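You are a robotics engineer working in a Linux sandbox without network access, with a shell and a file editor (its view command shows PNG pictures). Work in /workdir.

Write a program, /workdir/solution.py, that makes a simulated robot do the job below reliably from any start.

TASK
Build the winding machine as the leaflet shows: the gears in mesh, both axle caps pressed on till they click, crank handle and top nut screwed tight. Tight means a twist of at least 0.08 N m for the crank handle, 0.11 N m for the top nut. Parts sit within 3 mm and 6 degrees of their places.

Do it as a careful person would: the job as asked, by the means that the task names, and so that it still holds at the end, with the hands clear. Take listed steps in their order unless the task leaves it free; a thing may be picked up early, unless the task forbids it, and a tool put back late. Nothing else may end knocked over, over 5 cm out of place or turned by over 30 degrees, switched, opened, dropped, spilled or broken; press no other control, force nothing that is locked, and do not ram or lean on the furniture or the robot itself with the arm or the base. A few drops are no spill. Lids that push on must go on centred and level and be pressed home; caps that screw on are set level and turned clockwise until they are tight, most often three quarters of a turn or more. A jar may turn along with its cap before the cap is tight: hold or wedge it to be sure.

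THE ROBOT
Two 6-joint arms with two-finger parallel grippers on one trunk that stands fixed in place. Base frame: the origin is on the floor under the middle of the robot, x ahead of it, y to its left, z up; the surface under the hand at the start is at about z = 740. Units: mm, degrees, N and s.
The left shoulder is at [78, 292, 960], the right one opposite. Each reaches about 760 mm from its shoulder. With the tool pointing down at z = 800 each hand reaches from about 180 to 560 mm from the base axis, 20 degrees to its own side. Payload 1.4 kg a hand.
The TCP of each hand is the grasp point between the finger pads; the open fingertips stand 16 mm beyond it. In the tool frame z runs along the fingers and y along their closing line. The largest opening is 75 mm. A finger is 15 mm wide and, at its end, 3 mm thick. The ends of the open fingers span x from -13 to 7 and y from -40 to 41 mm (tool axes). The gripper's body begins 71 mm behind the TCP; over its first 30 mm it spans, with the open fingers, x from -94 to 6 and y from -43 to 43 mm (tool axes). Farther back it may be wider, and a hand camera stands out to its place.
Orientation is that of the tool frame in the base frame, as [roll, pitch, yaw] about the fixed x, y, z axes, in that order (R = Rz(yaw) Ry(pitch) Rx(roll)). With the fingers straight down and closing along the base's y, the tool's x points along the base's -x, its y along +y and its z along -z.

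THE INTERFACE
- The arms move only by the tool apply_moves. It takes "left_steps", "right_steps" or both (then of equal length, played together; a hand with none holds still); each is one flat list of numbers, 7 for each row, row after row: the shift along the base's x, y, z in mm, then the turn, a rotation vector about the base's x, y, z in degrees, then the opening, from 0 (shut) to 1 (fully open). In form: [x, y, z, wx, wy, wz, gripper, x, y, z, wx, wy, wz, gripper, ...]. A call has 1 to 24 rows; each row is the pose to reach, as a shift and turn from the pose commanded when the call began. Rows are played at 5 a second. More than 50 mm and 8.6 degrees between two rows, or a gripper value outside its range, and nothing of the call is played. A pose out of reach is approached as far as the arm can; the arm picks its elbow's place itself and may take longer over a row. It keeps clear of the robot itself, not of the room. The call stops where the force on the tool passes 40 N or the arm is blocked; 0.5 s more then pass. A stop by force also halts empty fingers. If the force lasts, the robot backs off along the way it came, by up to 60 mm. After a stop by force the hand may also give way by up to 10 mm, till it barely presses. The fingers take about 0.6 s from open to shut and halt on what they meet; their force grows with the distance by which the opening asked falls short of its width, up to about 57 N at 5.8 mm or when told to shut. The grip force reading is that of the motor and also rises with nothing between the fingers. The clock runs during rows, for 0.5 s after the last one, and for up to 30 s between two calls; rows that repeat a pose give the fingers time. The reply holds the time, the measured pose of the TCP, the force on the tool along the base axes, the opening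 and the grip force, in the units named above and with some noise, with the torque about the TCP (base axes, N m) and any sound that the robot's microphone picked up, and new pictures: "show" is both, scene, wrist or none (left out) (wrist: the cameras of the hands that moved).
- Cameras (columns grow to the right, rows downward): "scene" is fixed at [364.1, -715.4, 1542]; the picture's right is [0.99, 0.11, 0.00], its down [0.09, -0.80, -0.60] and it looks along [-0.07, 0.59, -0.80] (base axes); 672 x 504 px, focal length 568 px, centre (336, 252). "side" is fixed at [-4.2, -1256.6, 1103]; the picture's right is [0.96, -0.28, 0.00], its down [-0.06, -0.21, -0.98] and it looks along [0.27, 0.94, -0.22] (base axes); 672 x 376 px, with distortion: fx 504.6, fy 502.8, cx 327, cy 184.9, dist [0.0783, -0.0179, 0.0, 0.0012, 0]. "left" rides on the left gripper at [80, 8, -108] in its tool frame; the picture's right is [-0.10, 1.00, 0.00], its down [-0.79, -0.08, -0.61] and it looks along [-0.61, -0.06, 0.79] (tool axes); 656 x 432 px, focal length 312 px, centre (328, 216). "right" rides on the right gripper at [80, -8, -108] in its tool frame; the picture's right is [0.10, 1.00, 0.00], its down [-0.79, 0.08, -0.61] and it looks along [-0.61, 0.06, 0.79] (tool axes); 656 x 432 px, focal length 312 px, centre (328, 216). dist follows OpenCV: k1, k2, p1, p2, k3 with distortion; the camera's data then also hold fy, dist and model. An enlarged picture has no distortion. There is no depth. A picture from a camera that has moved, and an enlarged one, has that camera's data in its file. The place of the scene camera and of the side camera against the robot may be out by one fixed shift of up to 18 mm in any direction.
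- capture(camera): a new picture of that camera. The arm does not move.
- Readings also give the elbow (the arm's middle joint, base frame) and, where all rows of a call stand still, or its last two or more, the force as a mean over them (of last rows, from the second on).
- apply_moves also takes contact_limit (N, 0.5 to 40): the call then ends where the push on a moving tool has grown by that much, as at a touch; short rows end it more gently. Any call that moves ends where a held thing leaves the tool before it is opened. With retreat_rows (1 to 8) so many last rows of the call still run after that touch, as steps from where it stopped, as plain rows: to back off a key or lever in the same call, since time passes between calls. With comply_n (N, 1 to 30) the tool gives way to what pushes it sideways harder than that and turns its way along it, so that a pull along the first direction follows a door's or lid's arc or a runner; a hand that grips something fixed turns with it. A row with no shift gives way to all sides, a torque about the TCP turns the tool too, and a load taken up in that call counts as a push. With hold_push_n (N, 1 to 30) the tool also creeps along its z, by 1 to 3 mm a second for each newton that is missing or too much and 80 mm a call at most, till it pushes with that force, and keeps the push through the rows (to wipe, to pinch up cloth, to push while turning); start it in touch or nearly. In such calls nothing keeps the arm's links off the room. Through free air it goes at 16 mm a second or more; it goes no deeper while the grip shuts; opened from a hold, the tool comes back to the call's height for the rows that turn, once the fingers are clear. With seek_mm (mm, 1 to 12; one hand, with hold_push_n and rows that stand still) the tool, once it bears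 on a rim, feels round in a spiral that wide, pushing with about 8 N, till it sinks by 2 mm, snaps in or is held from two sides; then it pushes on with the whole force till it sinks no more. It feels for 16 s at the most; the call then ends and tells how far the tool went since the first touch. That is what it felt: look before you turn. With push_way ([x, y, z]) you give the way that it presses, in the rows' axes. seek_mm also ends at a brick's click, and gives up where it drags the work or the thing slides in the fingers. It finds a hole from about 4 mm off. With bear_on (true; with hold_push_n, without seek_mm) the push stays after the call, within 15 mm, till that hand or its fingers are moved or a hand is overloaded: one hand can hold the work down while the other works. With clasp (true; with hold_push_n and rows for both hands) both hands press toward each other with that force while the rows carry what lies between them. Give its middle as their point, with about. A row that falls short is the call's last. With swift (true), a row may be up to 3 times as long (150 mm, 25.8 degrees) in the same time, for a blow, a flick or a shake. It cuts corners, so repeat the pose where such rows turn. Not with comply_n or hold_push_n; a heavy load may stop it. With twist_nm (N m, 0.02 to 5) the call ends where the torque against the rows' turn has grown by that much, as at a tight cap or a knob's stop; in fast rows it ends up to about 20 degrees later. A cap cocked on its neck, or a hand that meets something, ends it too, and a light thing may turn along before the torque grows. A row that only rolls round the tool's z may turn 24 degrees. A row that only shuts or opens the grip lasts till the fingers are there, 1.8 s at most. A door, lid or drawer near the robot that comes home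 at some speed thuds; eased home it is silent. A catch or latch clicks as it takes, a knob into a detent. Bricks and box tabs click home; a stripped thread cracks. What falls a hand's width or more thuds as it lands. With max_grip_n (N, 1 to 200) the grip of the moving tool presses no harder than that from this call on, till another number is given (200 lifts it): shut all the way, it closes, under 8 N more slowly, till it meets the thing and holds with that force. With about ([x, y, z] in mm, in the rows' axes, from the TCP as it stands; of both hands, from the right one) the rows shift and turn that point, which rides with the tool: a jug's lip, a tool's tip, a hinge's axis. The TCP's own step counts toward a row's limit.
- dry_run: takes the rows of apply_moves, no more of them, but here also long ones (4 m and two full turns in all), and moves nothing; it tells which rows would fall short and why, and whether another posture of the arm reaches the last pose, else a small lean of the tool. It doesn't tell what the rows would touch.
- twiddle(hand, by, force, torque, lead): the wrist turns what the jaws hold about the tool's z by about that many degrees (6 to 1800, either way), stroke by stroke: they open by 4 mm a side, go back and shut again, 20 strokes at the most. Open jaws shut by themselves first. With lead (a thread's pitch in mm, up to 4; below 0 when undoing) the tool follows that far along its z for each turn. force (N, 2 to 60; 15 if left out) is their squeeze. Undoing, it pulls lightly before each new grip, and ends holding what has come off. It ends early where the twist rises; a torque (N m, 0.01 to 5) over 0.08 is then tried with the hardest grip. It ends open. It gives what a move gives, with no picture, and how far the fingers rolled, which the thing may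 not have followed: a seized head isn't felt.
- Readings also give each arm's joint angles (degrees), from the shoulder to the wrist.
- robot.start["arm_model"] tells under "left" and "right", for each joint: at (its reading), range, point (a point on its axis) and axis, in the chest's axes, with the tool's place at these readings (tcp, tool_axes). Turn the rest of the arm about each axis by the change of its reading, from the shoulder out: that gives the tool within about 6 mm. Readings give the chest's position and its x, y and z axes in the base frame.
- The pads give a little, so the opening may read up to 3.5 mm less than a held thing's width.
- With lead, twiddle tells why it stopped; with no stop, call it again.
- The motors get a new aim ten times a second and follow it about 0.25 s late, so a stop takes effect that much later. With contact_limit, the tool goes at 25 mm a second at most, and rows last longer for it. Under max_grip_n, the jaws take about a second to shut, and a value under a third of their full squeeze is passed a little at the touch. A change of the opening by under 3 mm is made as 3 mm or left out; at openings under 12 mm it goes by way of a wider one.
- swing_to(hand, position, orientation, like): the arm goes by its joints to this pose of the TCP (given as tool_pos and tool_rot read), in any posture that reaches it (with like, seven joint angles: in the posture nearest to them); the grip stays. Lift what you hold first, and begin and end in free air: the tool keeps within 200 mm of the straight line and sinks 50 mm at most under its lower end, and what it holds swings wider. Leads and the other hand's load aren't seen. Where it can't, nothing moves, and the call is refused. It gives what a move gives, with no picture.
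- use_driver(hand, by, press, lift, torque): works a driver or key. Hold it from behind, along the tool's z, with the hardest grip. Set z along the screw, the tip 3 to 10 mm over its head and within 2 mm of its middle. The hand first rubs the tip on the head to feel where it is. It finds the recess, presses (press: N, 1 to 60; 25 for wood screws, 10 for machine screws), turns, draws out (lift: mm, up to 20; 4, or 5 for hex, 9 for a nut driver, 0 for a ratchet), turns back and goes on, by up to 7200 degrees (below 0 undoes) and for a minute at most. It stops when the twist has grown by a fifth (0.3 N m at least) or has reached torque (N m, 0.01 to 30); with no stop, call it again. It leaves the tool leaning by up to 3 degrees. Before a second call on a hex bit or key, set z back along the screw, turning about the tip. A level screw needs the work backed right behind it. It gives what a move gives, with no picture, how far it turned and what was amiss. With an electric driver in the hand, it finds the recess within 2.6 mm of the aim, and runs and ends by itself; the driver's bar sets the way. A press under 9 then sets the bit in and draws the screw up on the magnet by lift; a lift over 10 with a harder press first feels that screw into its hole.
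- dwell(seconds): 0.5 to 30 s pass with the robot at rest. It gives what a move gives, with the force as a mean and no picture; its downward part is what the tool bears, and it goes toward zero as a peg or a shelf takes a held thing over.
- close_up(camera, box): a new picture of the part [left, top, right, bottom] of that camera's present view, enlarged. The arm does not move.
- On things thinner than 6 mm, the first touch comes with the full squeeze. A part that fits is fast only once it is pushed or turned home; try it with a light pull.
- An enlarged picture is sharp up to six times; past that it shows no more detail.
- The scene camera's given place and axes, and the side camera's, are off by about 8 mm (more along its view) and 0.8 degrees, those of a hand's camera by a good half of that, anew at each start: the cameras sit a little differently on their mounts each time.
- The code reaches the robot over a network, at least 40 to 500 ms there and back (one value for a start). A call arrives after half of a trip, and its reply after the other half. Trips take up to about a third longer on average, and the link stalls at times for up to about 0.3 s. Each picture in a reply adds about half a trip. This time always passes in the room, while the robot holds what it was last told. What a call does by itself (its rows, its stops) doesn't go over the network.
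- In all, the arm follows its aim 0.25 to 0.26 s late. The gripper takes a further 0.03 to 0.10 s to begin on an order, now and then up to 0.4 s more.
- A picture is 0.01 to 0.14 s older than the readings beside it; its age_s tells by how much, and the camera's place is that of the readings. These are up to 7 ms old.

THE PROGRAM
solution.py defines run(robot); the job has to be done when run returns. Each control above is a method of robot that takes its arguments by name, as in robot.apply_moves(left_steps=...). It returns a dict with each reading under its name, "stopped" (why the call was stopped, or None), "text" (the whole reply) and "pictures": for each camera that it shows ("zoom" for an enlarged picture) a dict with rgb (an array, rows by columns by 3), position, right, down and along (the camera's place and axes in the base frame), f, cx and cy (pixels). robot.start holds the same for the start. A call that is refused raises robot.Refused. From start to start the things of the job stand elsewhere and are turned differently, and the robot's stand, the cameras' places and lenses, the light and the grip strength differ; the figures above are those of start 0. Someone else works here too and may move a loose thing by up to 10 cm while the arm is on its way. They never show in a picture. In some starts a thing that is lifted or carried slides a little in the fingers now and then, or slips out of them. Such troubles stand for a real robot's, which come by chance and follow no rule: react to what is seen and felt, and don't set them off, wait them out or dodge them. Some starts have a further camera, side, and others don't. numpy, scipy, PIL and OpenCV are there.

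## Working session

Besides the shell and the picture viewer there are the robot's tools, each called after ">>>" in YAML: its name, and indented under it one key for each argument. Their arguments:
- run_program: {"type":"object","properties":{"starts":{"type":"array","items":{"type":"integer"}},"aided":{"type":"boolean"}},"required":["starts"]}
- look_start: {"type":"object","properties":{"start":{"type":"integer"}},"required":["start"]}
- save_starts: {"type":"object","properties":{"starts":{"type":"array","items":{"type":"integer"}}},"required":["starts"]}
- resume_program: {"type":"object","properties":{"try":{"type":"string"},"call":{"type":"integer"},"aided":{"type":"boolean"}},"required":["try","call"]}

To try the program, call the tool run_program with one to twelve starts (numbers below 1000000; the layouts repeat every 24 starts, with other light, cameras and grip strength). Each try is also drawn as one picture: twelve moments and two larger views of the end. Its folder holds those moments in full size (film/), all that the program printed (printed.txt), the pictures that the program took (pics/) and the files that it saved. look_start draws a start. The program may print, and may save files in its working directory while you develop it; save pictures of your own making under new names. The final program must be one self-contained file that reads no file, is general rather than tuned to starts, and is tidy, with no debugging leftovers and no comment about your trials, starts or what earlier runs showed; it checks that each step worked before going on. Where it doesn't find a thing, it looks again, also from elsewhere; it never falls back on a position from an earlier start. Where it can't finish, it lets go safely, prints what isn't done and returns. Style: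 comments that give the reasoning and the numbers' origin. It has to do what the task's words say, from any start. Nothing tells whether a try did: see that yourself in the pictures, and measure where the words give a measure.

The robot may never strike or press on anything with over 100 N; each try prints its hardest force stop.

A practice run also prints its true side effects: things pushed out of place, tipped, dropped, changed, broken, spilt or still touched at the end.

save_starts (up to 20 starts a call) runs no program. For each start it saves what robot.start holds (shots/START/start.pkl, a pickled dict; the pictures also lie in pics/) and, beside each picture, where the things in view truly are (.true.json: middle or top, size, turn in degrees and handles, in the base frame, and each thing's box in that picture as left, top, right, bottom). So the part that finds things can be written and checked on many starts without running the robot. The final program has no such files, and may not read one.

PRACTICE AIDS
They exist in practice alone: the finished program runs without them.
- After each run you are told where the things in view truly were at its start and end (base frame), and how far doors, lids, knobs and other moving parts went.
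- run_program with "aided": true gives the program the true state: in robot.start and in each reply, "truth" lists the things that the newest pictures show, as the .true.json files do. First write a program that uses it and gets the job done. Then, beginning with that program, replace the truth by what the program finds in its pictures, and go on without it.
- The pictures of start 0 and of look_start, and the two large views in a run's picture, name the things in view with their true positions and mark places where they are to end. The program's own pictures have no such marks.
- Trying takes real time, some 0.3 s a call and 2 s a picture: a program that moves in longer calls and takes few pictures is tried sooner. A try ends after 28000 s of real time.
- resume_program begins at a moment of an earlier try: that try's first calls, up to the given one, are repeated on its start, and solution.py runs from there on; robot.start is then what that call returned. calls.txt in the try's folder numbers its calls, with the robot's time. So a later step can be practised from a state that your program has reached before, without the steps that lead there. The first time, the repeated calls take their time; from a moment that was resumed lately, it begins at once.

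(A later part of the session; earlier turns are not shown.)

```bash
cd /workdir; cat src/i_find.py
```

```text
from h_hands import *

# ---------------------------------------------------------------- finding things by colour and outline

# Per part: its colour, the stretch of its axis that shows this colour, and the tilts at which it can rest.
# Small tilts are those on a board's edge; near 90 it lies on its side, at 180 on its head.
LOOKS = {LARGE: ("wood", 0, 22, (0,)), IDLER: ("wood", 0, 22, (0, 10, 180)), PLATE: ("wood", 0, 16, (0,)),
         SPINDLE: ("wood", 0, 68, (0, 12, 100)), CORE: ("wood", 0, 60, (0, 12, 94, 180)),
         HANDLE: ("wood", 7.9, 60, (0, 84, 96)), GUIDE: ("wood", 15.1, 89, (0, 90)),
         CAP: ("red", 0, 14, (0, 22, 90, 180)), NUT: ("brass", 0, 17, (0, 20, 90, 180))}
CELL = 4.0
CHART = np.stack(np.meshgrid(np.arange(120, 900, CELL), np.arange(-700, 620, CELL), [TABLE + 8]), -1)[:, :, 0]


def hull(pixels):
    return cv2.convexHull(np.asarray(pixels, np.float32))[:, 0]


def centroid(polygon):
    m = cv2.moments(polygon)
    return np.array([m["m10"], m["m01"]]) / (m["m00"] + 1e-9)


def tints(pic):
    """Logarithms of red over green, green over blue, and brightness."""
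    r, g, b = np.log(cv2.GaussianBlur(pic.rgb.astype(np.float32), (0, 0), 0.8) + 4).transpose(2, 0, 1)
    return np.dstack([r - g, g - b, (r + g + b) / 3])


class Overview:
    """A whole picture, sorted into colours. Light and camera tint everything alike, so colours are told by
    how they differ from the table, which is the bluest large thing in view."""

    def __init__(self, pic, camera, mount, fingers):
        self.pic, self.camera = pic, camera
        v, u = np.mgrid[4:pic.size[1]:8, 4:pic.size[0]:8]
        rays = np.dstack([(np.dstack([u, v]) - pic.centre) / pic.f, np.ones(u.shape)]).reshape(-1, 3)
        hidden = fingers.hides(apply(mount, 300 * rays), mount[:3, 3]).reshape(u.shape)
        self.clear = cv2.resize(cv2.dilate(np.uint8(hidden), np.ones((3, 3))), tuple(pic.size), interpolation=0) == 0
        self.cells = apply(inv(camera), CHART)
        F = tints(pic)
        work = self.charted(self.clear) & (np.abs(CHART[..., :2] - [450, -40]) < [190, 520]).all(-1)
        table = self.charted(F)[work] if work.sum() > 200 else F[self.clear]
        table = table[table[:, 2] > np.median(table[:, 2]) - 0.6]
        table = np.median(table[table[:, 1] < np.percentile(table[:, 1], 10) + 0.08], 0)
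        red, yellow, bright = (F - table).transpose(2, 0, 1)
        # Typical (red, yellow): light wood (0.18, 0.31), dark wood (0.31, 0.32), brass (0.2, 0.66),
        # caps (0.9, 0), boards (-0.36, 0.21). The limits lie between them.
        self.masks = {"red": red - yellow > 0.42, "brass": (yellow > 0.46) & (yellow - red > 0.3) & (red > 0),
                      "green": red < -0.18, "white": (bright > 0.25) & (np.abs(red) < 0.12) & (yellow < 0.17)}
        self.masks["wood"] = (red > 0.06) & (yellow > 0.15) & ~self.masks["red"]
        self.dark = (red > 0.25) & (bright < -0.35)

    def charted(self, image):
        """What the picture shows at each of the chart's cells."""
        u = np.where(self.cells[..., 2:] > 30, self.pic.pixels(self.cells), -9).astype(np.float32)
        return cv2.remap(image.astype(np.float32), u[..., 0], u[..., 1], cv2.INTER_NEAREST).astype(image.dtype)

    def outline(self, points):
        return hull(self.pic.pixels(apply(inv(self.camera), points)))

    def point(self, pixel, z):
        ray = self.camera[:3, :3] @ np.r_[(pixel - self.pic.centre) / self.pic.f, 1]
        return self.camera[:3, 3] + ray * (z - self.camera[2, 3]) / min(ray[2], -0.05)

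    def blobs(self, colour, known):
        """Outlines of the patches of this colour that lie wholly in view and belong to no known thing."""
        mask = np.uint8(self.masks[colour] & self.clear)
        for thing in known:
            for solid in (s for s in thing.shape.solids if not s.hole):
                P = apply(thing.pose, np.vstack([p for p, _ in solid.edges(np.array([1e3, 0, 0]), 6)]))
                if apply(inv(self.camera), P)[:, 2].min() < 30:
                    continue
                covered = cv2.dilate(cv2.fillConvexPoly(0 * mask, np.int32(self.outline(P)), 1), np.ones((5, 5))) > 0
                if thing.shape in SLABS and solid is thing.shape.solids[0]:
                    covered &= (thing.shape is BASE and colour == "wood") & ~self.dark
                mask[covered] = 0
        mask = cv2.morphologyEx(mask, cv2.MORPH_OPEN, np.ones((3, 3)))
        rim = cv2.dilate(np.uint8(~self.clear), np.ones((3, 3)), borderValue=1) > 0
        paper = cv2.dilate(np.uint8(self.masks["white"]), np.ones((7, 7))) > 0  # the leaflet shows parts too
        for contour in cv2.findContours(mask, cv2.RETR_LIST, cv2.CHAIN_APPROX_NONE)[0]:
            u = contour[:, 0]
            if cv2.contourArea(contour, True) < -15 and rim[u[:, 1], u[:, 0]].mean() < 0.1 and (
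                    paper[u[:, 1], u[:, 0]].mean() < 0.6):
                yield hull(u + 0.6 * (u - u.mean(0)) / (np.linalg.norm(u - u.mean(0), axis=1)[:, None] + 1e-6))

    def guesses(self, blob, shape, scene):
        """For each way in which the part can rest, the pose that covers the blob best, with the overlap."""
        _, low, high, tilts = LOOKS[shape]
        body = shape.corners[(shape.corners[:, 2] >= low) & (shape.corners[:, 2] <= high)]
        middle, area = centroid(blob), cv2.contourArea(blob)
        spot = self.point(middle, TABLE + 15)
        if not 150 < spot[0] < 800 or abs(spot[1]) > 660 or np.linalg.norm(spot - self.camera[:3, 3]) > 540:
            return
        for tilt in tilts:
            tries = []
            for way in np.arange(0, 360, 360 if tilt % 180 == 0 else 15 if tilt > 45 else 60):
                T = pose(spot, rot([0, 0, way]) @ rot([0, tilt, 0]))
                for _ in range(3):
                    P = apply(T, shape.corners)
                    T = raised(T, (scene.ground(P) - P[:, 2]).max())
                    z, outline = apply(T, body)[:, 2].mean(), self.outline(apply(T, body))
                    shift = middle - centroid(outline)
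                    T = pose(self.point(middle, z) - self.point(middle - shift, z)) @ T
                shared = cv2.intersectConvexConvex(blob, np.float32(outline + shift))[0]
                tries.append((shared / (area + cv2.contourArea(outline) - shared), T))
                if tries[0][0] < 0.25:
                    break
            yield max(tries, key=lambda t: t[0])


class Chart:
    """The table from above, pieced together from overviews."""

    def __init__(self):
        self.seen, self.votes = 0, dict.fromkeys(("wood", "green", "white"), 0)

    def add(self, view):
        clear = view.charted(view.clear) * (300 / np.maximum(view.cells[..., 2], 300)) ** 4
        # Later pictures count more, since things may have been moved.
        self.seen = 0.5 * self.seen + clear
        for colour in self.votes:
            self.votes[colour] = 0.5 * self.votes[colour] + clear * (2 * view.charted(view.masks[colour]) - 1)

    def rectangle(self, colour, size, yaws, where):
        """The pose, among the cells where, of the rectangle with most of this colour in it and least around it."""
        share, best = np.float32(self.votes[colour] / (self.seen + 1e-4)), (-1, None)
        n = int(np.hypot(*size) / 2 / CELL) + 7
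        grid = np.stack(np.meshgrid(*[np.arange(-n, n + 1) * CELL] * 2, [0]), -1)[:, :, 0]
        for yaw in yaws:
            P = (grid @ rot([0, 0, yaw]))[..., :2]
            out = (np.abs(P) - np.divide(size, 2)).max(-1)
            # Of the leaflet only the foot is sought; behind that it goes on.
            inner, ring = out < 0, (out > 0) & (out < 20) & (P[..., 0] < (size[0] / 2 if colour == "white" else np.inf))
            kernel = np.float32(inner / inner.sum() - ring / ring.sum()) / 2
            score = np.where(where, cv2.filter2D(share, -1, kernel, borderType=cv2.BORDER_CONSTANT), -1)
            if score.max() > best[0]:
                best = score.max(), pose([*CHART.reshape(-1, 3)[score.argmax(), :2], TABLE], rot([0, 0, yaw]))
        return best


class Search(Hands):
    def __init__(self, robot):
        super().__init__(robot)
        self.probe = Thing(self.belief, "probe", CAP)

    def overview(self, arm, x, y, distance=400, yaw=None):
        self.park(self.other(arm))
        if arm.gap < 70:
            arm.grip(75)
        # A second look at the same place comes from a slightly different side.
        yaw = (-25 * SIDE[arm.hand] if yaw is None else yaw) + self.random.uniform(-25, 25)
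        if any(self.view(arm, np.array([x, y, TABLE]), mm, yaw, 0) for mm in (distance, 280)):
            return Overview(arm.picture(), arm.camera.pose, arm.camera.local, arm.fingers.shape)

    def find_slab(self, arm, slab, x, y):
        """Finds the base or a board near this place: its rectangle by colour, then its pose by edges."""
        colour, size, chart = "wood" if slab is self.base else "green", 2 * slab.shape.hi[:2], Chart()
        near = (np.linalg.norm(CHART[..., :2] - [x, y], axis=-1) < 230) & (CHART[..., 0] > 250)
        aim, yaw, slab.known = np.array([x, y]), None, False
        for shift in ((0, 0), (0, 0), (110, 0), (0, 0), (-80, 0), (0, 0), (0, 130), (0, -130), (0, 0)):
            view = self.overview(arm, *(aim + shift), yaw=yaw)
            if view is None:
                continue
            chart.add(view)
            score, T = chart.rectangle(colour, size, range(0, 180, 4), near)
            print('rect', slab.name, score, T[:2, 3], heading(T[:, 0]))
            centred, aim = np.linalg.norm(T[:2, 3] - aim - shift) < 120, T[:2, 3] if score > 0.3 else aim
            if score > 0.4 and centred and self.fit_slab(arm, slab, T):
                return
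            if score > 0.4 and slab is self.base:
                # Both its ends show best when it lies across the picture.
                yaw = wrap(heading(T[:, 1]) + 25 * SIDE[arm.hand], 180) - 25 * SIDE[arm.hand]
        raise Trouble(f"the {slab.name} is not to be seen")

    def fit_slab(self, arm, slab, T):
        """The long sides alone fit either way round and anywhere along; what stands on the slab decides."""
        pic, turn, tries = self.zoom(arm, apply(T, slab.shape.corners), 45), np.kron(np.eye(2), T[:3, :3]), []
        cov = turn @ spread((12, 10, 0.2), (0.05, 0.05, 4)) @ turn.T
        for along in (0, 25, -25, 50, -50)[:5 if slab is self.base else 1]:
            for way in (0, 180):
                slab.put(T @ spin(way) @ pose([along, 0, 0]), cov)
                found = self.match(arm, pic, slab)
                tries.append((found.score + self.fittings(arm, pic, slab, found.pose), found.score, found.pose))
            if max(t[1] for t in tries) > 0.68:
                break
        print('flips', [(round(float(t[0] - t[1]), 2), round(float(t[1]), 2)) for t in tries])
        _, score, seen = max(tries, key=lambda t: t[0])
        T = arm.camera.pose @ seen
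        slab.put(pose([*T[:2, 3], TABLE]) @ spin(twist(T)), cov / 4)
        slab.known = score > 0.55 and self.measure(arm, pic, slab)
        return slab.known

    def find_leaflet(self, chart):
        """The leaflet is 420 mm wide and leans back by 27 degrees; beside it there is 100 mm more room."""
        where = (CHART[..., 0] > self.base.pose[0, 3] + 100) & (np.abs(CHART[..., 1]) < 170)
        T = chart.rectangle("white", (50, 420), range(-6, 7, 3), where)[1]
        self.leaflet = T @ pose([-25, 0, 0], rot([0, 27, 0]))

    def spot(self, arm, view):
        """Tells what each unexplained patch of a part's colour is, by its edges in an enlarged picture."""
        loose = [t for t in self.things.values() if t.shape in LOOKS and (t.parent is None or not t.known)]
        scene = self.scene()
        for colour in ("red", "brass", "wood"):
            for blob in list(view.blobs(colour, [t for t in self.things.values() if t.known])):
                guesses = sorted(((overlap, shape, T) for shape in {t.shape for t in loose} if LOOKS[shape][0] == colour
                                  for overlap, T in view.guesses(blob, shape, scene)), key=lambda g: -g[0])[:6]
                guesses = [g for g in guesses if g[0] > max(0.55, guesses[0][0] - 0.2)]
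                if all(t.known for t in loose if any(g[1] is t.shape for g in guesses)):
                    continue
                pic = self.zoom(arm, apply(guesses[0][2], guesses[0][1].corners), 10)
                score, overlap, shape, T, cov = self.identify(arm, pic, guesses)
                missing = [t for t in loose if t.shape is shape and not t.known]
                # The guide's few straight edges match many a shadow, so more is asked of it. Red and brass
                # tell the part by themselves; there, good edges make up for a patch that is not whole.
                edges, cover = (0.62, 0.65) if shape is GUIDE else (0.52, 0.58 if colour == "wood" else 1.1 - score)
                if missing and score > edges and overlap > cover:
                    missing[0].put(T, cov)
                    self.measure(arm, pic, missing[0])
                    if shape is LARGE:
                        self.find_insert(arm, pic, missing[0])

    def identify(self, arm, pic, guesses):
        """The guess that explains most edges, covers the patch, and needn't sink into the table for it."""
        tries = []
        for overlap, shape, T in guesses:
            turn = np.kron(np.eye(2), T[:3, :3])
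            cov = spread((4, 4, 2.5), 0) + turn @ spread(0, (8, 8, max(shape.period / 3, 1))) @ turn.T
            self.probe.shape = shape
            self.probe.put(T, cov)
            found = self.match(arm, pic, self.probe)
            sunk = apply(T, shape.mid)[2] - apply(arm.camera.pose @ found.pose, shape.mid)[2]
            tries.append((found, overlap - (sunk / 18) ** 2, shape, T, cov))
        most = max(t[0].edges for t in tries) + 1
        print('tries', [(next(k for k, v in KIT.items() if v is t[2])[-6:], round(angle(t[3][:3, 2], UP)), round(t[0].score, 2), t[0].edges, round(t[1], 2)) for t in tries])
        found, *guess = max(tries, key=lambda t: (t[0].score - FOUND) * t[0].edges / most + t[1] / 2)
        return found.score, *guess

    def find_insert(self, arm, pic, gear):
        """The teeth tell the large gear's turn only up to a tooth; the bright brass tells the rest."""
        ring = np.array([[CRANK, 0, 10] + rot([0, 0, a]) @ [4.3, 0, 0] for a in range(0, 360, 20)])
        T, F = inv(arm.camera.pose) @ gear.pose, tints(pic)
        u = np.float32([pic.pixels(apply(T @ spin(yaw), ring)) for yaw in YAWS])
        brass = np.median(cv2.remap(F[..., 1] - F[..., 0] + 0.3 * F[..., 2], u[..., 0], u[..., 1], cv2.INTER_LINEAR), 1)
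        print('insert', np.sort(brass - np.median(brass))[-3:])
        gear.local = gear.local @ spin(YAWS[brass.argmax()])
        return brass.max() - np.median(brass) > 0.2

    def calibrate(self, arm):
        """Views of the base from several sides show how far the arm's readings are off."""
        self.park(self.other(arm))
        for yaw, lean in ((-30, 5), (10, 20), (-70, 5), (-40, 35)):
            there = self.view(arm, apply(self.base.pose, [0, 0, 40]), 330, yaw * SIDE[arm.hand], lean)
            if there and not self.look(arm, self.base, SHOVED):
                self.probe.shape = BASE
                self.probe.put(pose(), spread(0, 0), self.base)
                self.probe.hand_to(None, spread(0, 0))
                self.find_slab(arm, self.base, *self.base.pose[:2, 3])
                # Up to 45 mm and 5 degrees it is not the base that has moved, but the arms that disagree.
                if np.linalg.norm(gap6(self.base.pose, self.probe.pose) * [1, 1, 1, 9, 9, 9]) < 45:
                    self.base.equate(self.probe)

    def survey(self):
        for arm in self.arms.values():
            arm.sync()
            arm.grip(75)
            self.measure(arm, arm.picture(), arm.fingers)
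        self.find_slab(self.arms["right"], self.base, 420, -20)  # the middle of the table
        chart = Chart()
        for arm in self.arms["right"], self.arms["left"]:
            self.calibrate(arm)
            x, y = self.base.pose[:2, 3]
            self.find_slab(arm, self.things[arm.hand + " board"], x + 20, y / 2 + 320 * SIDE[arm.hand])
        self.things["yarn guide"].put(self.things["left board"].pose @ HOLDER, spread((1.5, 1.5, 1), (1, 1, 3)))
        self.confirm(self.things["yarn guide"])
        for arm in self.arms.values():
            board = self.things[arm.hand + " board"].mid
            for dx, dy in ((-80, 0), (100, 40), (200, -240)):
                view = self.overview(arm, board[0] + dx, board[1] + dy * SIDE[arm.hand])
                if view:
                    chart.add(view)
                    self.spot(arm, view)
        self.find_leaflet(chart)
        for part in self.things.values():
            # A part that stays hidden is sought again when its turn comes.
            with contextlib.suppress(Trouble):
                if not part.known:
                    self.find(part)

    def nearer(self, y):
        return min((a for a in self.arms.values() if not a.held), key=lambda a: -y * SIDE[a.hand])

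    def confirm(self, part):
        """Forgets where a loose part is, unless a close look shows it there."""
        arm, score = self.nearer(part.mid[1]), 0
        self.park(self.other(arm))
        past = [t for t in self.things.values() if t.known and t is not part]
        if self.view(arm, part.mid, 280, -25 * SIDE[arm.hand], 0, past):
            part.loosen(NUDGED / 4)
            pic = self.zoom(arm, apply(part.pose, part.shape.corners), 12)
            score = self.match(arm, pic, part).score
        part.known = score > 0.55 and self.measure(arm, pic, part)
        return part.known

    def find(self, part):
        """Looks for a part all over the table, first where it was last."""
        if part.known and self.confirm(part):
            return
        x, y = self.base.pose[:2, 3]
        spots = [(x + dx, y / 2 + dy, 400) for dx in (-110, 40, 190) for dy in (-450, -270, -90, 90, 270, 450)]
        # For a part that has not been seen yet, the search begins beside the base, on the side of its board.
        side = SIDE["left" if part.shape in (PLATE, CORE, NUT, GUIDE) else "right"]
        last = part.mid[:2] if part.local[:3, 3].any() else np.array([x, y + 330 * side])
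        spots.sort(key=lambda s: np.linalg.norm(s[:2] - last))
        for x, y, distance in [(*last, 300)] + spots + [(x + 60, y + 70, 280) for x, y, _ in spots]:
            arm = self.nearer(y)
            view = self.overview(arm, x, y, distance)
            if view:
                self.spot(arm, view)
            if part.known:
                return
        raise Trouble(f"the {part.name} is not to be seen")
```

```bash
cd /workdir; cat src/j_carry.py
```

```text
from i_find import *

# ---------------------------------------------------------------- getting a part into the right grasp

LEANS = (0, 10, -10, 20, -15, 30, -20, 40, 25, 35, -30, -40, 45, 50, -50)
ABOVE_ALL = TABLE + 175  # the finished machine stands 158 mm high


class Seat:
    """Where a part goes, and what the hand needs there: room at these rises over it, and at the turns in
    window (steps of YAWS). turned(yaw) is the cost of seating the part at that yaw. A seat on a gear turns
    with that carrier."""

    def __init__(self, place, rises, turned=np.zeros_like, window=(0,), carrier=None):
        self.place, self.rises, self.turned, self.window, self.carrier = place, rises, turned, window, carrier

    def __call__(self):
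        return self.place()


@functools.cache
def hand_skin(gap):
    """Points on the hand's surface: 2 mm apart near the fingertips, 10 mm farther back."""
    fine = np.mgrid[-45:9:2, -gap / 2 - 11:gap / 2 + 11:1.5, -20:17:2].reshape(3, -1).T
    coarse = np.mgrid[-100:110:10, -60:61:10, -200:-19:10].reshape(3, -1).T
    return np.vstack([P[(hand_distance(P, gap) < 0.3) & (hand_distance(P, gap) > -depth)]
                      for P, depth in ((fine, 1.2), (coarse, 10))])


def backed(T, mm):
    return T @ pose([0, 0, -mm])


def levelled(shape, T):
    """A round part's own yaw is free: it is chosen so that one of YAWS closes the fingers level."""
    return T if shape.period or angle(T[:3, 2], UP) < 3 else T @ spin(heading(T[2, :3]))


class Carry(Search):
    wary = False  # set once a step has gone wrong

    def plan(self, part, seat, where):
        """Cost, arm, grasp and width for taking the part from this pose so that the same grasp can seat it."""
        scene, best, limit = self.scene(part), None, np.inf
        turns = seat.turned(wrap(YAWS[None] - YAWS[:, None]))
        for lean in LEANS:
            for rank, grip in enumerate(GRIPS[part.shape]):
                for arm in self.arms.values():
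                    take = grasp_options(scene, arm, part.shape, where, grip, lean, TAKING)
                    put = grasp_options(scene, arm, part.shape, seat(), grip, lean, seat.rises)
                    fixed = turns + (lean / 22) ** 2 + 2 * rank
                    limit, n = cheapest(
                        fixed + take.rough[:, None] + 1.5 * put.bound(seat.window),
                        lambda n: fixed.flat[n] + take.cost(n // 36) + 1.5 * put.worst(n % 36, seat.window), limit)
                    if n is not None:
                        best = arm, inv(where) @ take.Ts[n // 36], grip[1]
        return limit, best

    def pickups(self, arm, part, where, grips, skews=(0,)):
        """Those of these (grasps, width) with which the arm can lift the part from there: cost, grasp, width.
        Fingers that close at a skew turn a lying part until it is square to them."""
        scene, found = self.scene(part), []
        for (G, width), skew in itertools.product(grips, skews):
            Ts, gap = where @ G @ pose(PAD), opening(G[0] @ pose(R=rot([skew, 0, 0])), width)
            Ts[:, :3, :3] = rot([0, 0, skew]) @ Ts[:, :3, :3]
            Ts = scene.lifted(Ts[(Ts[:, 2, 2] < -0.3) & (askew(Ts) < 3)] @ pose(-PAD), gap, 3.5)
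            options = Options(scene, arm, Ts, gap, TAKING, 2 * askew(Ts) + 8 * (1 + Ts[:, 2, 2]) + (skew / 15) ** 2)
            found += [(options.cost(i), inv(where) @ Ts[i], width) for i in np.argsort(options.rough)[:40]]
        return sorted((f for f in found if np.isfinite(f[0])), key=lambda f: f[0])

    def any_grasp(self, part):
        """The easiest way to pick the part up in order to put it elsewhere: arm, grasp and width."""
        shape, tilt, found = part.shape, angle(part.pose[:3, 2], UP), []
        for arm in self.arms.values():
            pickups = functools.partial(self.pickups, arm, part, part.pose)
            if tilt < 45:
                ways = pickups([(G[fits], grip[1]) for grip in GRIPS[shape] for lean in LEANS
                                for G, fits in [grasps(shape, grip, lean)] if fits.any()])
            else:
                skews = (0, 20, -20, 35, -35) if tilt < 135 else (0,)
                ways = pickups(side_grips(shape), skews)
                ways += [(cost + 3, G, width) for cost, G, width in pickups(side_grips(shape, True), skews)]
                ways += pickups([lengthwise(shape)] * (shape in (HANDLE, CORE, CAP, NUT)))
            found += [(cost, arm, G, width) for cost, G, width in ways]
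        return min(found, key=lambda f: f[0], default=(0,))[1:]

    def relay(self, part, seat, where):
        """Cost, arm, grasp and width for taking the part so that the other hand can take it over and seat it."""
        best, limit = None, np.inf
        for arm in self.arms.values():
            ways, tried = self.pickups(arm, part, where, side_grips(part.shape)), []
            offers = ways and list(self.receptions(self.other(arm), part, seat))
            for cost, G, width in ways:
                # Grasps that differ only by a turn about a round part's axis pass it on alike.
                kind = G[2].round(1).tolist() + [round(heading(G[:3, 1])) % 180] * bool(part.shape.period)
                if offers and cost < limit and kind not in tried:
                    tried.append(kind)
                    cost += self.meeting(arm, inv(G), width - 2.5, offers)[0]
                    if cost < limit:
                        limit, best = cost, (arm, G, width)
        return limit, best

    def receptions(self, arm, part, seat):
        """The grasps with which this arm could seat the part, with their costs and widths."""
        scene, turns = self.scene(part), seat.turned(wrap(YAWS[None] - YAWS[:, None]))
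        for rank, grip in enumerate(GRIPS[part.shape]):
            for lean in LEANS[:10]:
                put = grasp_options(scene, arm, part.shape, seat(), grip, lean, seat.rises)
                costs = (turns + [put.worst(j, seat.window) for j in range(36)]).min(1) + (lean / 22) ** 2 + 2 * rank
                for G, fits, cost in zip(*grasps(part.shape, grip, lean), costs):
                    if fits and np.isfinite(cost):
                        yield cost, G, grip[1]

    def midair(self, arm):
        """Tool poses of all kinds in the free space between the two arms."""
        Ts = np.tile(np.eye(4), (20000, 1, 1))
        Ts[:, :3, :3] = Rotation.random(len(Ts), random_state=0).as_matrix()
        Ts[:, :3, 3] = np.random.default_rng(0).uniform([300, -120, 10], [460, 120, 130], (len(Ts), 3)) + ABOVE_ALL * UP
        return Ts[(leeway(arm.solve(Ts)) > 12) & (Ts[:, 1, 2] * SIDE[arm.hand] < 0.1)]

    def meeting(self, giver, local, gap, offers):
        """Cost, the giver's pose, and the other hand's grasp and width for passing on a part held like this."""
        taker, scene = self.other(giver), self.scene()
        skin, ranked = apply(inv(local), hand_skin(round(gap) + 2)), []
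        for cost, G, width in offers:
            P = apply(inv(G), skin)
            room = min(hand_distance(P, width).min(), hand_distance(P + [0, 0, 15], width + OPEN).min())
            if room > 0.5:
                ranked.append((cost + (max(6 - room, 0) / 1.2) ** 2, G, width))
        Ts, best, limit = self.midair(giver), None, np.inf
        gives = Options(scene, giver, Ts, 75, (-30,))
        for cost, G, width in sorted(ranked, key=lambda r: r[0])[:24]:
            near, far = (Options(scene, taker, backed(Ts @ local @ G, mm), 75, (-30,)) for mm in (0, 100))

            def total(i):
                # Of the skeletons, the forearms and wrists must keep apart; the hands were tested above.
                a, b = (skeleton(arm.hand, arm.solve(T)) for arm, T in ((giver, Ts[i]), (taker, near.Ts[i])))
                room = min(np.linalg.norm(p[:8, None] - q, axis=2).min() for p, q in ((a, b), (b, a)))
                return cost + gives.cost(i) + near.cost(i) + far.cost(i) if room > 125 else np.inf

            limit, i = cheapest(cost + gives.rough + near.rough + far.rough, total, limit)
            if i is not None:
                best = Ts[i], G, width
        return limit, best

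    def hand_over(self, giver, T, G, width):
        part, taker = giver.held, self.other(giver)
        self.go(giver, T)
        self.see(giver, part, SLID)
        taker.grip(width + OPEN + 6)
        self.go(taker, backed(part.pose @ G, 100))
        for mm in (40, 16, 0, 0):
            if mm or np.linalg.norm(gap6(part.pose @ G, taker.pose, PAD)[:3]) > 1.2:
                taker.line(backed(part.pose @ G, mm), 5 + mm / 3, PAD)
                self.see(taker, part, SLID)
        self.clasp(taker, part, width)
        giver.grip(giver.gap + OPEN + 6)
        giver.held = None
        giver.line(backed(giver.pose, 25), 8, free=False)
        taker.line(backed(taker.pose, 70), 20)
        self.see(taker, part, SLID)
        self.park(giver)

    def resting(self, arm):
        """Tool poses that put the held part on a free, level spot toward the middle, the best first;
        upright if it can stand and the grasp allows."""
        part, scene, gap = arm.held, self.scene(), min(arm.gap + OPEN, 75)
        spots = np.mgrid[-160:121:20, -440:441:20, 0:1].reshape(3, -1).T + self.base.pose[:3, 3]
        ring = np.array([rot([0, 0, a])[:, 0] for a in range(0, 360, 30)])
        ground = scene.ground(spots[:, None] + ring * (part.shape.radius + 8))
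        spots[:, 2] = ground[:, 0]
        room = np.linalg.norm(spots[:, None, :2] - scene.points[::4, :2], axis=2).min(1) - part.shape.radius
        reach = np.hypot(spots[:, 0] - 60, np.abs(spots[:, 1]) + 300)
        costs = (np.maximum(reach - 420, 0) / 50) ** 2 + (np.maximum(60 - room, 0) / 15) ** 2
        costs += (np.maximum(330 - spots[:, 0], 0) / 30) ** 2
        costs[(np.ptp(ground, axis=1) > 0) | (ground[:, 0] > TABLE + 10) | (room < 15)] = np.inf
        chosen, axis, level = [], part.local[:3, 2], tool([0, 0, 0])[:3, :3]
        for i in np.argsort(costs)[:300]:
            if len(chosen) < 16 and np.linalg.norm(spots[chosen] - spots[i], axis=1).min(initial=99) > 45:
                chosen.append(i)
        across = unit(UP - axis * axis[2])
        # A handle that is held by its top is put on its tip, at a slant, and topples from there.
        downs = [-axis] * (part.shape is not HANDLE) + [across] * (part.shape in HOLDS)
        for down in downs + [axis] * (part.shape is not HANDLE) + [unit(across - axis * k) for k in (0.6, 1, 2)]:
            R = tip_onto(level @ down, -UP) @ level
            P = apply(pose(R=R) @ part.local, part.shape.corners)
            rest = pose(-np.r_[P.mean(0)[:2], P[:, 2].min()], R)
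            Ts = np.array([pose(spots[i]) @ spin(yaw) @ rest for i in chosen for yaw in YAWS[::3]])
            Ts = scene.lifted(Ts, gap, 8)
            options = Options(scene, arm, Ts, gap, (0, 40), np.repeat(costs[chosen], 12))
            found = sorted((options.cost(i), i) for i in np.argsort(options.rough)[:40])
            if np.isfinite(found[0][0]):
                return [Ts[i] for cost, i in found if np.isfinite(cost)]
        raise Trouble(f"there is no free spot for the {part.name}")

    def set_down(self, arm, seat):
        """Puts the held part down where it will be easiest to take it on to its seat."""
        part, costs, spots = arm.held, [], self.resting(arm)
        for T in spots[:24]:
            where = levelled(part.shape, T @ part.local)
            upright = angle(where[:3, 2], UP) < 45
            costs.append((self.plan if upright else self.relay)(part, seat, where)[0])
            if min(costs) < 10 + len(costs):
                break
        T = spots[np.argmin(costs)]
        print('spots', np.round(costs, 1), T[:3, 3])
        self.go(arm, raised(T, 40))
        self.see(arm, part, SLID)
        T = min(self.resting(arm), key=lambda S: np.linalg.norm(gap6(S, T)))
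        self.go(arm, raised(T, 25))
        arm.line(arm.dipped(T, -5, PAD), about=PAD)
        arm.dip(gap6(arm.pose, T, PAD)[2] + 1.5, PAD)
        self.let_go(arm, None)
        arm.rise(60)

    def obtain(self, part, seat):
        """Gets the part into a grasp that can seat it. One that lies or stands on its head is passed from
        hand to hand; one that no single grasp serves is first moved to an easier spot."""
        for _ in range(6):
            if part.parent is None:
                self.find(part)
                part.local = levelled(part.shape, part.local)
            direct = self.plan(part, seat, part.pose)[1]
            relay = not direct and angle(part.pose[:3, 2], UP) > 45 and self.relay(part, seat, part.pose)[1]
            plan = direct or relay or self.any_grasp(part)
            if not plan:
                raise Trouble(f"no hand can take the {part.name}")
            arm = plan[0]
            if not self.take(arm, part, *plan[1:]):
                continue
            if direct:
                return arm
            meeting = relay and self.meeting(arm, part.local, arm.gap, self.receptions(self.other(arm), part, seat))[1]
            if meeting:
                self.hand_over(arm, *meeting)
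                return self.other(arm)
            self.set_down(arm, seat)
        raise Trouble(f"no grasp suits the {part.name}")

    def bring(self, arm, seat, height):
        """Takes the held part to this height over its seat, checking from above that the base is still there."""
        for _ in range(3):
            Ts = np.array([seat() @ spin(yaw) @ inv(arm.held.local) for yaw in YAWS])
            T = Options(self.scene(), arm, Ts, arm.gap + OPEN, seat.rises).best(seat.window, seat.turned(wrap(YAWS)))[1]
            if T is None:
                break
            heights = [z for z in np.arange(height, ABOVE_ALL - seat()[2, 3], 10)
                       if leeway(arm.solve(raised(T, z))) > 8]
            self.go(arm, raised(T, max(heights, default=height)))
            self.see(arm, arm.held, SLID)
            # A camera that leans far sees little of the base, and mistakes distance for a sideways shift.
            if seat.carrier or self.wary or arm.held.shape is GUIDE or angle(T[:3, 2], -UP) > 28:
                self.watch(arm, apply(seat(), [0, 0, height - 20]), seat.carrier or self.base)
            eye = self.other(arm) if self.other(arm).watching else arm
            if self.look(eye, self.base, SHOVED):
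                if heights:
                    self.go(arm, raised(self.fitted(arm, seat(), 0, T), height))
                return T
            self.find_slab(self.other(arm), self.base, *self.base.pose[:2, 3])
            self.park(self.other(arm))
        raise Trouble(f"the {arm.held.name} can't be brought to its place in this grasp")
```

```bash
cd /workdir; cat src/k_job.py
```

```text
from j_carry import *

# ---------------------------------------------------------------- the leaflet's steps

TEETH = {SPINDLE: 12, IDLER: 16, LARGE: 36}
WASHER = DECK + 2  # the gears rest on washers
HOME = 2.0  # a part seen no higher than this over its seat is home; the task allows 3 mm
TURNED = spread((2, 2, 1), 0.2)  # how far a stroke may shift what it turns


def quarters(yaw):
    return np.where(yaw % 90, np.inf, 0)


class Steps(Carry):
    def on_base(self, x, z):
        return lambda: self.base.pose @ pose([x, 0, z])

    def on_spindle(self, z):
        return lambda: self.things["spindle gear"].pose @ pose([0, 0, z])

    def meshing(self, shape, x, mate):
        """The seat that is turned so that a tooth faces a gap of the mate, which lies toward -x."""
        def place():
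            yaw = heading((inv(self.base.pose) @ mate.pose)[:3, 0])
            return self.on_base(x, WASHER)() @ spin(180 - (TEETH[mate.shape] * yaw + 180) / TEETH[shape])

        def awkward(yaw):
            """The crank's insert should end up well away from the spindle and within a hand's easy reach."""
            turn = np.radians(yaw)[..., None]
            P = apply(place(), CRANK * (np.cos(turn) * [1, 0, 0] + np.sin(turn) * [0, 1, 0]))
            stack = np.linalg.norm(P - self.on_base(TALL_X, WASHER)()[:3, 3], axis=-1)
            reach = np.hypot(P[..., 0] - 60, np.abs(P[..., 1]) - 300)
            return sum((np.maximum(excess, 0) / 15) ** 2 for excess in (145 - stack, reach - 440, 320 - P[..., 0]))

        return Seat(place, (0, 20, 50), awkward if shape is LARGE else np.zeros_like, (-1, 0, 1))

    # -- parts that slide on; the heights are those of the openings over each seat

    def put_spindle(self, arm, seat):
        there = self.bring(arm, seat, 145)
        self.enter(arm, seat, 127.5, 6.5, near=there)
        self.ease(arm, seat, 118, guided=True)
        self.slide(arm, seat, (106, 85, 45))
        self.lower(arm, seat, 4)
        self.leave(arm, seat, 85)

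    def put_gear(self, arm, seat):
        part, pitch = arm.held, 360 / TEETH[arm.held.shape]
        mate = self.things["idler gear" if part.shape is LARGE else "spindle gear"]
        self.bring(arm, seat, 52)
        self.check(arm, seat(), False)
        self.enter(arm, seat, 31.5, 6.5, pitch)
        self.ease(arm, seat, 22, guided=True)
        for miss in (0, 0.3, -0.3):
            def turned():
                return seat() @ spin(miss * pitch)

            self.lower(arm, turned, 13, pitch, pace=3)
            self.look(arm, mate, spread(0.1, (0.3, 0.3, 4)))
            arm.trim(raised(self.fitted(arm, turned(), pitch, guided=True), 12), part.local[:3, 3], 0.3, rolling=True)
            if self.lower(arm, turned, 0, pitch, pace=3) < 6:
                break
        self.leave(arm, seat, 40)

    def put_plate(self, arm, seat):
        self.bring(arm, seat, 105)
        self.check(arm, seat(), False)
        self.enter(arm, seat, 27.4, 7, 90)
        self.lower(arm, seat, 5, 90, pace=4)
        self.leave(arm, seat, 85)

    def show_underside(self, arm):
        """Brings both hands where the other one's camera faces the held part's foot, 225 mm away."""
        part, other, scene = arm.held, self.other(arm), self.scene()
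        ray, eye = other.mount[:3, :3] @ OVER_FINGERS, other.mount[:3, 3]
        facing = pose(R=tip_onto(ray, UP)) @ pose(-eye - 225 * ray)
        views = np.array([spin(side) @ pose(R=rot([tilt, 0, 0])) @ spin(roll) @ facing
                          for tilt in (10, 25) for side in YAWS[::6] for roll in YAWS[::3]])
        Ts = pose([0, 50 * SIDE[arm.hand], 30]) @ self.midair(arm)[:500]
        shows = Options(scene, arm, Ts, 75, (-30,), 3 * (1 + Ts[:, 2, 2]))
        looks = Options(scene, other, ((Ts @ part.local)[:, None] @ views).reshape(-1, 4, 4), 75, (-30,))

        def cost(n):
            i = n // len(views)
            room = apart(arm, arm.solve(Ts[i]), other, other.solve(looks.Ts[n]))
            return shows.cost(i) + looks.cost(n) if room > 5 else np.inf

        n = cheapest(np.repeat(shows.rough, len(views)) + looks.rough, cost)[1]
        if n is None:
            raise Trouble(f"the underside of the {part.name} can't be shown in this grasp")
        self.go(arm, Ts[n // len(views)])
        self.see(arm, part, SLID)
        self.go(other, looks.Ts[n])

    def read_recess(self, arm):
        """The core is round outside; how its square recess is turned shows only from below."""
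        part, other = arm.held, self.other(arm)
        self.show_underside(arm)
        pic, local, tries = self.zoom(other, apply(part.pose, CORE.corners), 15), part.local, []
        for yaw in range(0, 90, 10):
            part.put(local @ spin(yaw), spread(0.5, 4), arm)
            tries.append((self.match(other, pic, part).score, part.local))
        print('recess', np.round([t[0] for t in tries], 2))
        score, part.local = max(tries, key=lambda t: t[0])
        if score < min(t[0] for t in tries) + 0.05 or not self.measure(other, pic, part):
            raise Trouble("the core's recess is not to be seen")
        self.park(other)

    def put_core(self, arm, seat):
        self.read_recess(arm)
        self.bring(arm, Seat(seat, seat.rises, quarters, carrier=seat.carrier), 88)
        self.check(arm, seat(), False)
        self.enter(arm, seat, 71.2, 12, 90)
        # Behind the recess the axle's tip, and then its shoulder, has to find the bore.
        self.slide(arm, seat, (50, 40), 90, 3, False)
        self.enter(arm, seat, 11.4, 6, 90, guided=True)
        self.lower(arm, seat, 0, 90, pace=3)
        self.leave(arm, seat, 45)

    def put_guide(self, arm, seat):
        self.bring(arm, seat, 35)
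        self.check(arm, seat(), False)
        self.enter(arm, seat, 15, 8, 180)
        # Where the hand reaches across the spindle, it lets the guide slide the rest of the way.
        if self.scene().distance(self.fitted(arm, seat(), 180), arm.gap + OPEN) > 3:
            self.lower(arm, seat, -1, 180, pace=3)
        # Only from 6 mm deep on does it stand by itself.
        self.ease(arm, seat, 9 + bite(arm.held), 180)
        self.leave(arm, seat, 50)

    # -- caps

    def hover(self, arm, seat, height):
        arm.line(raised(self.fitted(arm, seat()), height), about=PAD)
        self.check(arm, seat(), False)

    def snap(self, arm, point):
        """Presses ever harder, short of the robot's 40 N stop, until a click is heard."""
        q = arm.q
        with contextlib.suppress(Stopped):
            for newtons in (10, 18, 24, 31):
                if not arm.clicked:
                    arm.push(q, point, newtons)
                    print('push', newtons, arm.reply[arm.hand + '_force'], arm.clicked)
        arm.sync(q)

    def put_cap(self, arm, seat):
        part = arm.held
        arm.clicked = self.other(arm).clicked = False
        self.bring(arm, seat, 35)
        self.hover(arm, seat, 18)
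        self.ease(arm, seat, 8.5)
        arm.dip(self.offset(part, seat())[2] + 1, part.local[:3, 3])
        arm.grip(0)
        # A leaning hand would need its weak wrist for the push.
        if not arm.clicked and angle(arm.pose[:3, 2], -UP) < 28:
            self.snap(arm, part.local[:3, 3])
        self.leave(arm, seat, 35)

    def press_cap(self, part, seat):
        """A cap that has not clicked in the fingers is pressed home with their shut tips."""
        tip, scene, found = np.array([1.0, 0, 15]), self.scene(part), []
        top = apply(part.pose, [0, 0, 13.6])
        Ts = np.array([tool(top, yaw, lean) @ pose(-tip) for yaw in YAWS for lean in (0, 12, 24)])
        for arm in self.arms.values():
            found.append((*Options(scene, arm, Ts, 0, (-3, 35), np.tile([0, 1, 3], 36)).best(), arm))
        _, T, arm = min(found, key=lambda f: f[0])
        if T is None:
            raise Trouble(f"no hand has room to press the {part.name}")
        T = inv(part.pose) @ T
        self.park(self.other(arm))
        self.go(arm, raised(part.pose @ T, 35))
        self.see_base(arm, part.mid)
        arm.grip(0)
        arm.line(arm.dipped(part.pose @ T, -4, tip), 7, tip)
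        arm.trim(part.pose @ T, tip, 0.7)
        arm.dip(gap6(arm.pose, part.pose @ T, tip)[2] + 1.5, tip)
        self.snap(arm, tip)
        arm.rise(35)
        arm.grip(45)
        self.height(arm, part, seat, 0, 8)

    def fasten_cap(self, part, seat):
        if not any(arm.clicked for arm in self.arms.values()):
            self.press_cap(part, seat)
        if any(arm.clicked for arm in self.arms.values()) and self.offset(part, seat())[2] < HOME:
            self.fast.add(part)

    # -- threads

    def lifts(self, arm):
        """A light pull: tells whether the held part comes up with it. A free hand rises by over half of the
        7 mm asked, a caught one by up to a third; in between, a second pull decides."""
        low = arm.pose[2, 3]
        for caught, free in ((1.8, 5), (6, 6)):
            arm.line(raised(arm.pose, 7), 3, free=False)
            print('rose', arm.pose[2, 3] - low)
            if arm.pose[2, 3] - low > free:
                return True
            if arm.pose[2, 3] - low < caught:
                break
        arm.line(raised(arm.pose, low - arm.pose[2, 3]), 3, free=False)
        return False

    def start_thread(self, arm, seat, height):
        """Sets the held part on its thread and turns it until a light pull no longer lifts it."""
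        part = arm.held
        for _ in range(4):
            self.hover(arm, seat, height + 9)
            self.ease(arm, seat, height)
            start = raised(self.fitted(arm, seat()), self.offset(part, seat())[2] - 3)
            arm.turn(seat(), inv(seat()) @ start, 0, -40, free=False, relax=False)
            if not self.lifts(arm):
                self.check(arm, seat())
                self.leave(arm, seat, 35)
                return
            arm.rise(10)
            arm.turn(seat(), inv(seat()) @ arm.pose, 0, 40)
        raise Trouble(f"the {part.name} does not take its thread")

    def put_nut(self, arm, seat):
        self.bring(arm, seat, 40)
        self.start_thread(arm, seat, 10.5)

    def see_gear(self, gear):
        """The gears may have turned since they were put on."""
        past = [self.things[name] for name in ("yarn plate", "winding core")] * (gear.shape is LARGE)
        for arm in sorted(self.arms.values(), key=lambda a: -gear.mid[1] * SIDE[a.hand]):
            self.park(self.other(arm))
            if self.view(arm, gear.mid, 260, -30 * SIDE[arm.hand], 0, past):
                self.see(arm, self.base, SHOVED)
                gear.loosen(spread(0, (0, 0, gear.shape.period / 3)))
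                pic = self.zoom(arm, apply(gear.pose, gear.shape.corners))
                if self.measure(arm, pic, gear) and (gear.shape is not LARGE or self.find_insert(arm, pic, gear)):
                    return
        raise Trouble(f"the turn of the {gear.name} is not to be seen")

    def put_handle(self, arm, seat):
        self.bring(arm, seat, 40)
        self.start_thread(arm, seat, 8)

    def surround(self, part):
        """Puts an open hand at the start of the best clockwise stroke that has room; gives arm, grasp and degrees."""
        part.local = pose(part.local[:3, 3])
        scene, grip, best = self.scene(part), GRIPS[part.shape][0], (0,)
        for lean in (0, 15, -15, 25, 35, -30):
            for arm in self.arms.values():
                options = grasp_options(scene, arm, part.shape, part.pose, grip, lean, (-6, 5, 35))
                for i, n in ((i, n) for i in range(36) for n in range(4, 17, 2)):
                    worth = n * (1 - abs(lean) / 70)
                    if worth > best[0]:
                        worth /= 1 + options.worst(i, range(-n, 1)) / 12
                    if worth > best[0]:
                        best = worth, arm, inv(part.pose) @ options.Ts[i], 10 * n
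        if not best[0]:
            raise Trouble(f"no hand has room to turn the {part.name}")
        _, arm, G, span = best
        print('stroke', arm.hand, span, angle(G[:3, 2], -UP))
        self.park(self.other(arm))
        arm.grip(grip[1] + OPEN + 6)
        self.go(arm, raised(part.pose @ G, 35))
        self.see_base(arm, part.mid)
        self.see(arm, part, 9 * TURNED)
        arm.line(raised(part.pose @ G, 12), about=PAD)
        self.see(arm, part, TURNED)
        arm.line(part.pose @ G, 5, PAD)
        return arm, G, span

    def tighten_nut(self, part, seat):
        """The nut runs 6.5 turns of 1 mm. Once it is home the pads slip on it, and squeezing with 35 N they
        slip at about 0.27 N m, over twice what is asked. So it is tight when further strokes don't lower it."""
        arm, G, span = self.surround(part)
        heights, back = [], int(np.ceil(400 / span))
        while self.turned[part] < 12 * 360:
            part.loosen(spread((0, 0, 0.8), 0))
            self.base.loosen(spread((0.5, 0.5, 0), (0, 0, 0.3)))
            self.see(arm, part, TURNED)
            heights.append(self.offset(part, seat())[2])
            print('turned', self.turned[part], f'{heights[-1]:.2f}', arm.reply[arm.hand + '_wrist_torque'])
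            if (self.turned[part] > 7.5 * 360 and heights[-1] < HOME and len(heights) > back
                    and heights[-1 - back] - heights[-1] < 0.5):
                self.fast.add(part)
                break
            axis = pose(part.pose[:3, 3], self.base.pose[:3, :3])
            arm.grip(0, 35)
            # The robot may stop the stroke where the pads slip.
            with contextlib.suppress(Stopped):
                arm.turn(axis, G, 0, -span, free=False)
            self.turned[part] += span
            arm.grip(arm.gap + OPEN + 2)
            arm.turn(axis, G, twist(inv(axis) @ arm.pose @ inv(G)), 0)
        arm.rise(35)

    def wind(self, arm, part, G, span):
        """One stroke on the handle; tells whether it was a whole one. The gear turns freely, so all the twist
        on the handle comes back as a sideways pull on the hand, with the crank as its lever. The wrist's bend
        shows that twist, less the 0.03 N m or more that its friction takes. The handle is tight at a shown
        0.1 N m, after 50 degrees at over 0.06 N m (the pads slip), when the hand is dragged by 20 mm (2.7 N),
        or when the base slides, which takes over 3 N."""
        axle, axis = self.on_base(LARGE_X, DECK), pose(part.pose[:3, 3], self.base.pose[:3, :3])
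        before, end, torque, loaded, halted = axle()[:3, 3], 0, 0.0, 0, False
        arm.grip(0, 40)
        while end < span and not halted:
            step = min(20 if torque < 0.035 else 10, span - end)
            try:
                arm.turn(axis, G, -end, -end - step, free=False, relax=False)
            except Stopped:
                halted = True
            end, self.turned[part] = end + step, self.turned[part] + step
            pads = apply(arm.pose, PAD)
            torque = np.cross(arm.pull(axis @ spin(-end) @ G, PAD), pads - axle()[:3, 3])[2] / 1000
            loaded = loaded + step if torque > 0.06 else 0
            if torque > 0.045:
                self.look(arm, self.base, SHOVED, self.base_around(pads))
            drag, slid = (pads - axis[:3, 3]) * [1, 1, 0], np.linalg.norm(axle()[:3, 3] - before)
            print('wind', self.turned[part], f'{torque:.3f} {np.linalg.norm(drag):.1f} {slid:.1f}', arm.reply[arm.hand + '_wrist_torque'][2])
            if torque > 0.1 or loaded >= 50 or slid > 7 or np.linalg.norm(drag) > 20:
                halted = True
                self.tight_strokes += self.turned[part] > 3.5 * 360 and torque > 0.045
        arm.send([arm.command(arm.q)])
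        arm.grip(arm.gap + OPEN + 2)
        part.local = inv(self.base.pose) @ pose(drag) @ axis
        return not halted

    def tighten_handle(self, part, _seat):
        """The handle runs four turns, and then two strokes have to find it tight. Where it has taken the gear
        along, the stroke is planned anew."""
        while self.tight_strokes < 2 and self.turned[part] < 9 * 360:
            arm, G, span = self.surround(part)
            planned = part.mid
            while self.turned[part] < 9 * 360:
                part.loosen(spread(1, 0))
                self.see(arm, part, TURNED)
                if not self.wind(arm, part, G, span) or np.linalg.norm((part.mid - planned)[:2]) > 5:
                    break
                arm.turn(part.pose, G, -span, 0)
            arm.rise(45)
        if self.tight_strokes >= 2:
            self.fast.add(part)
```

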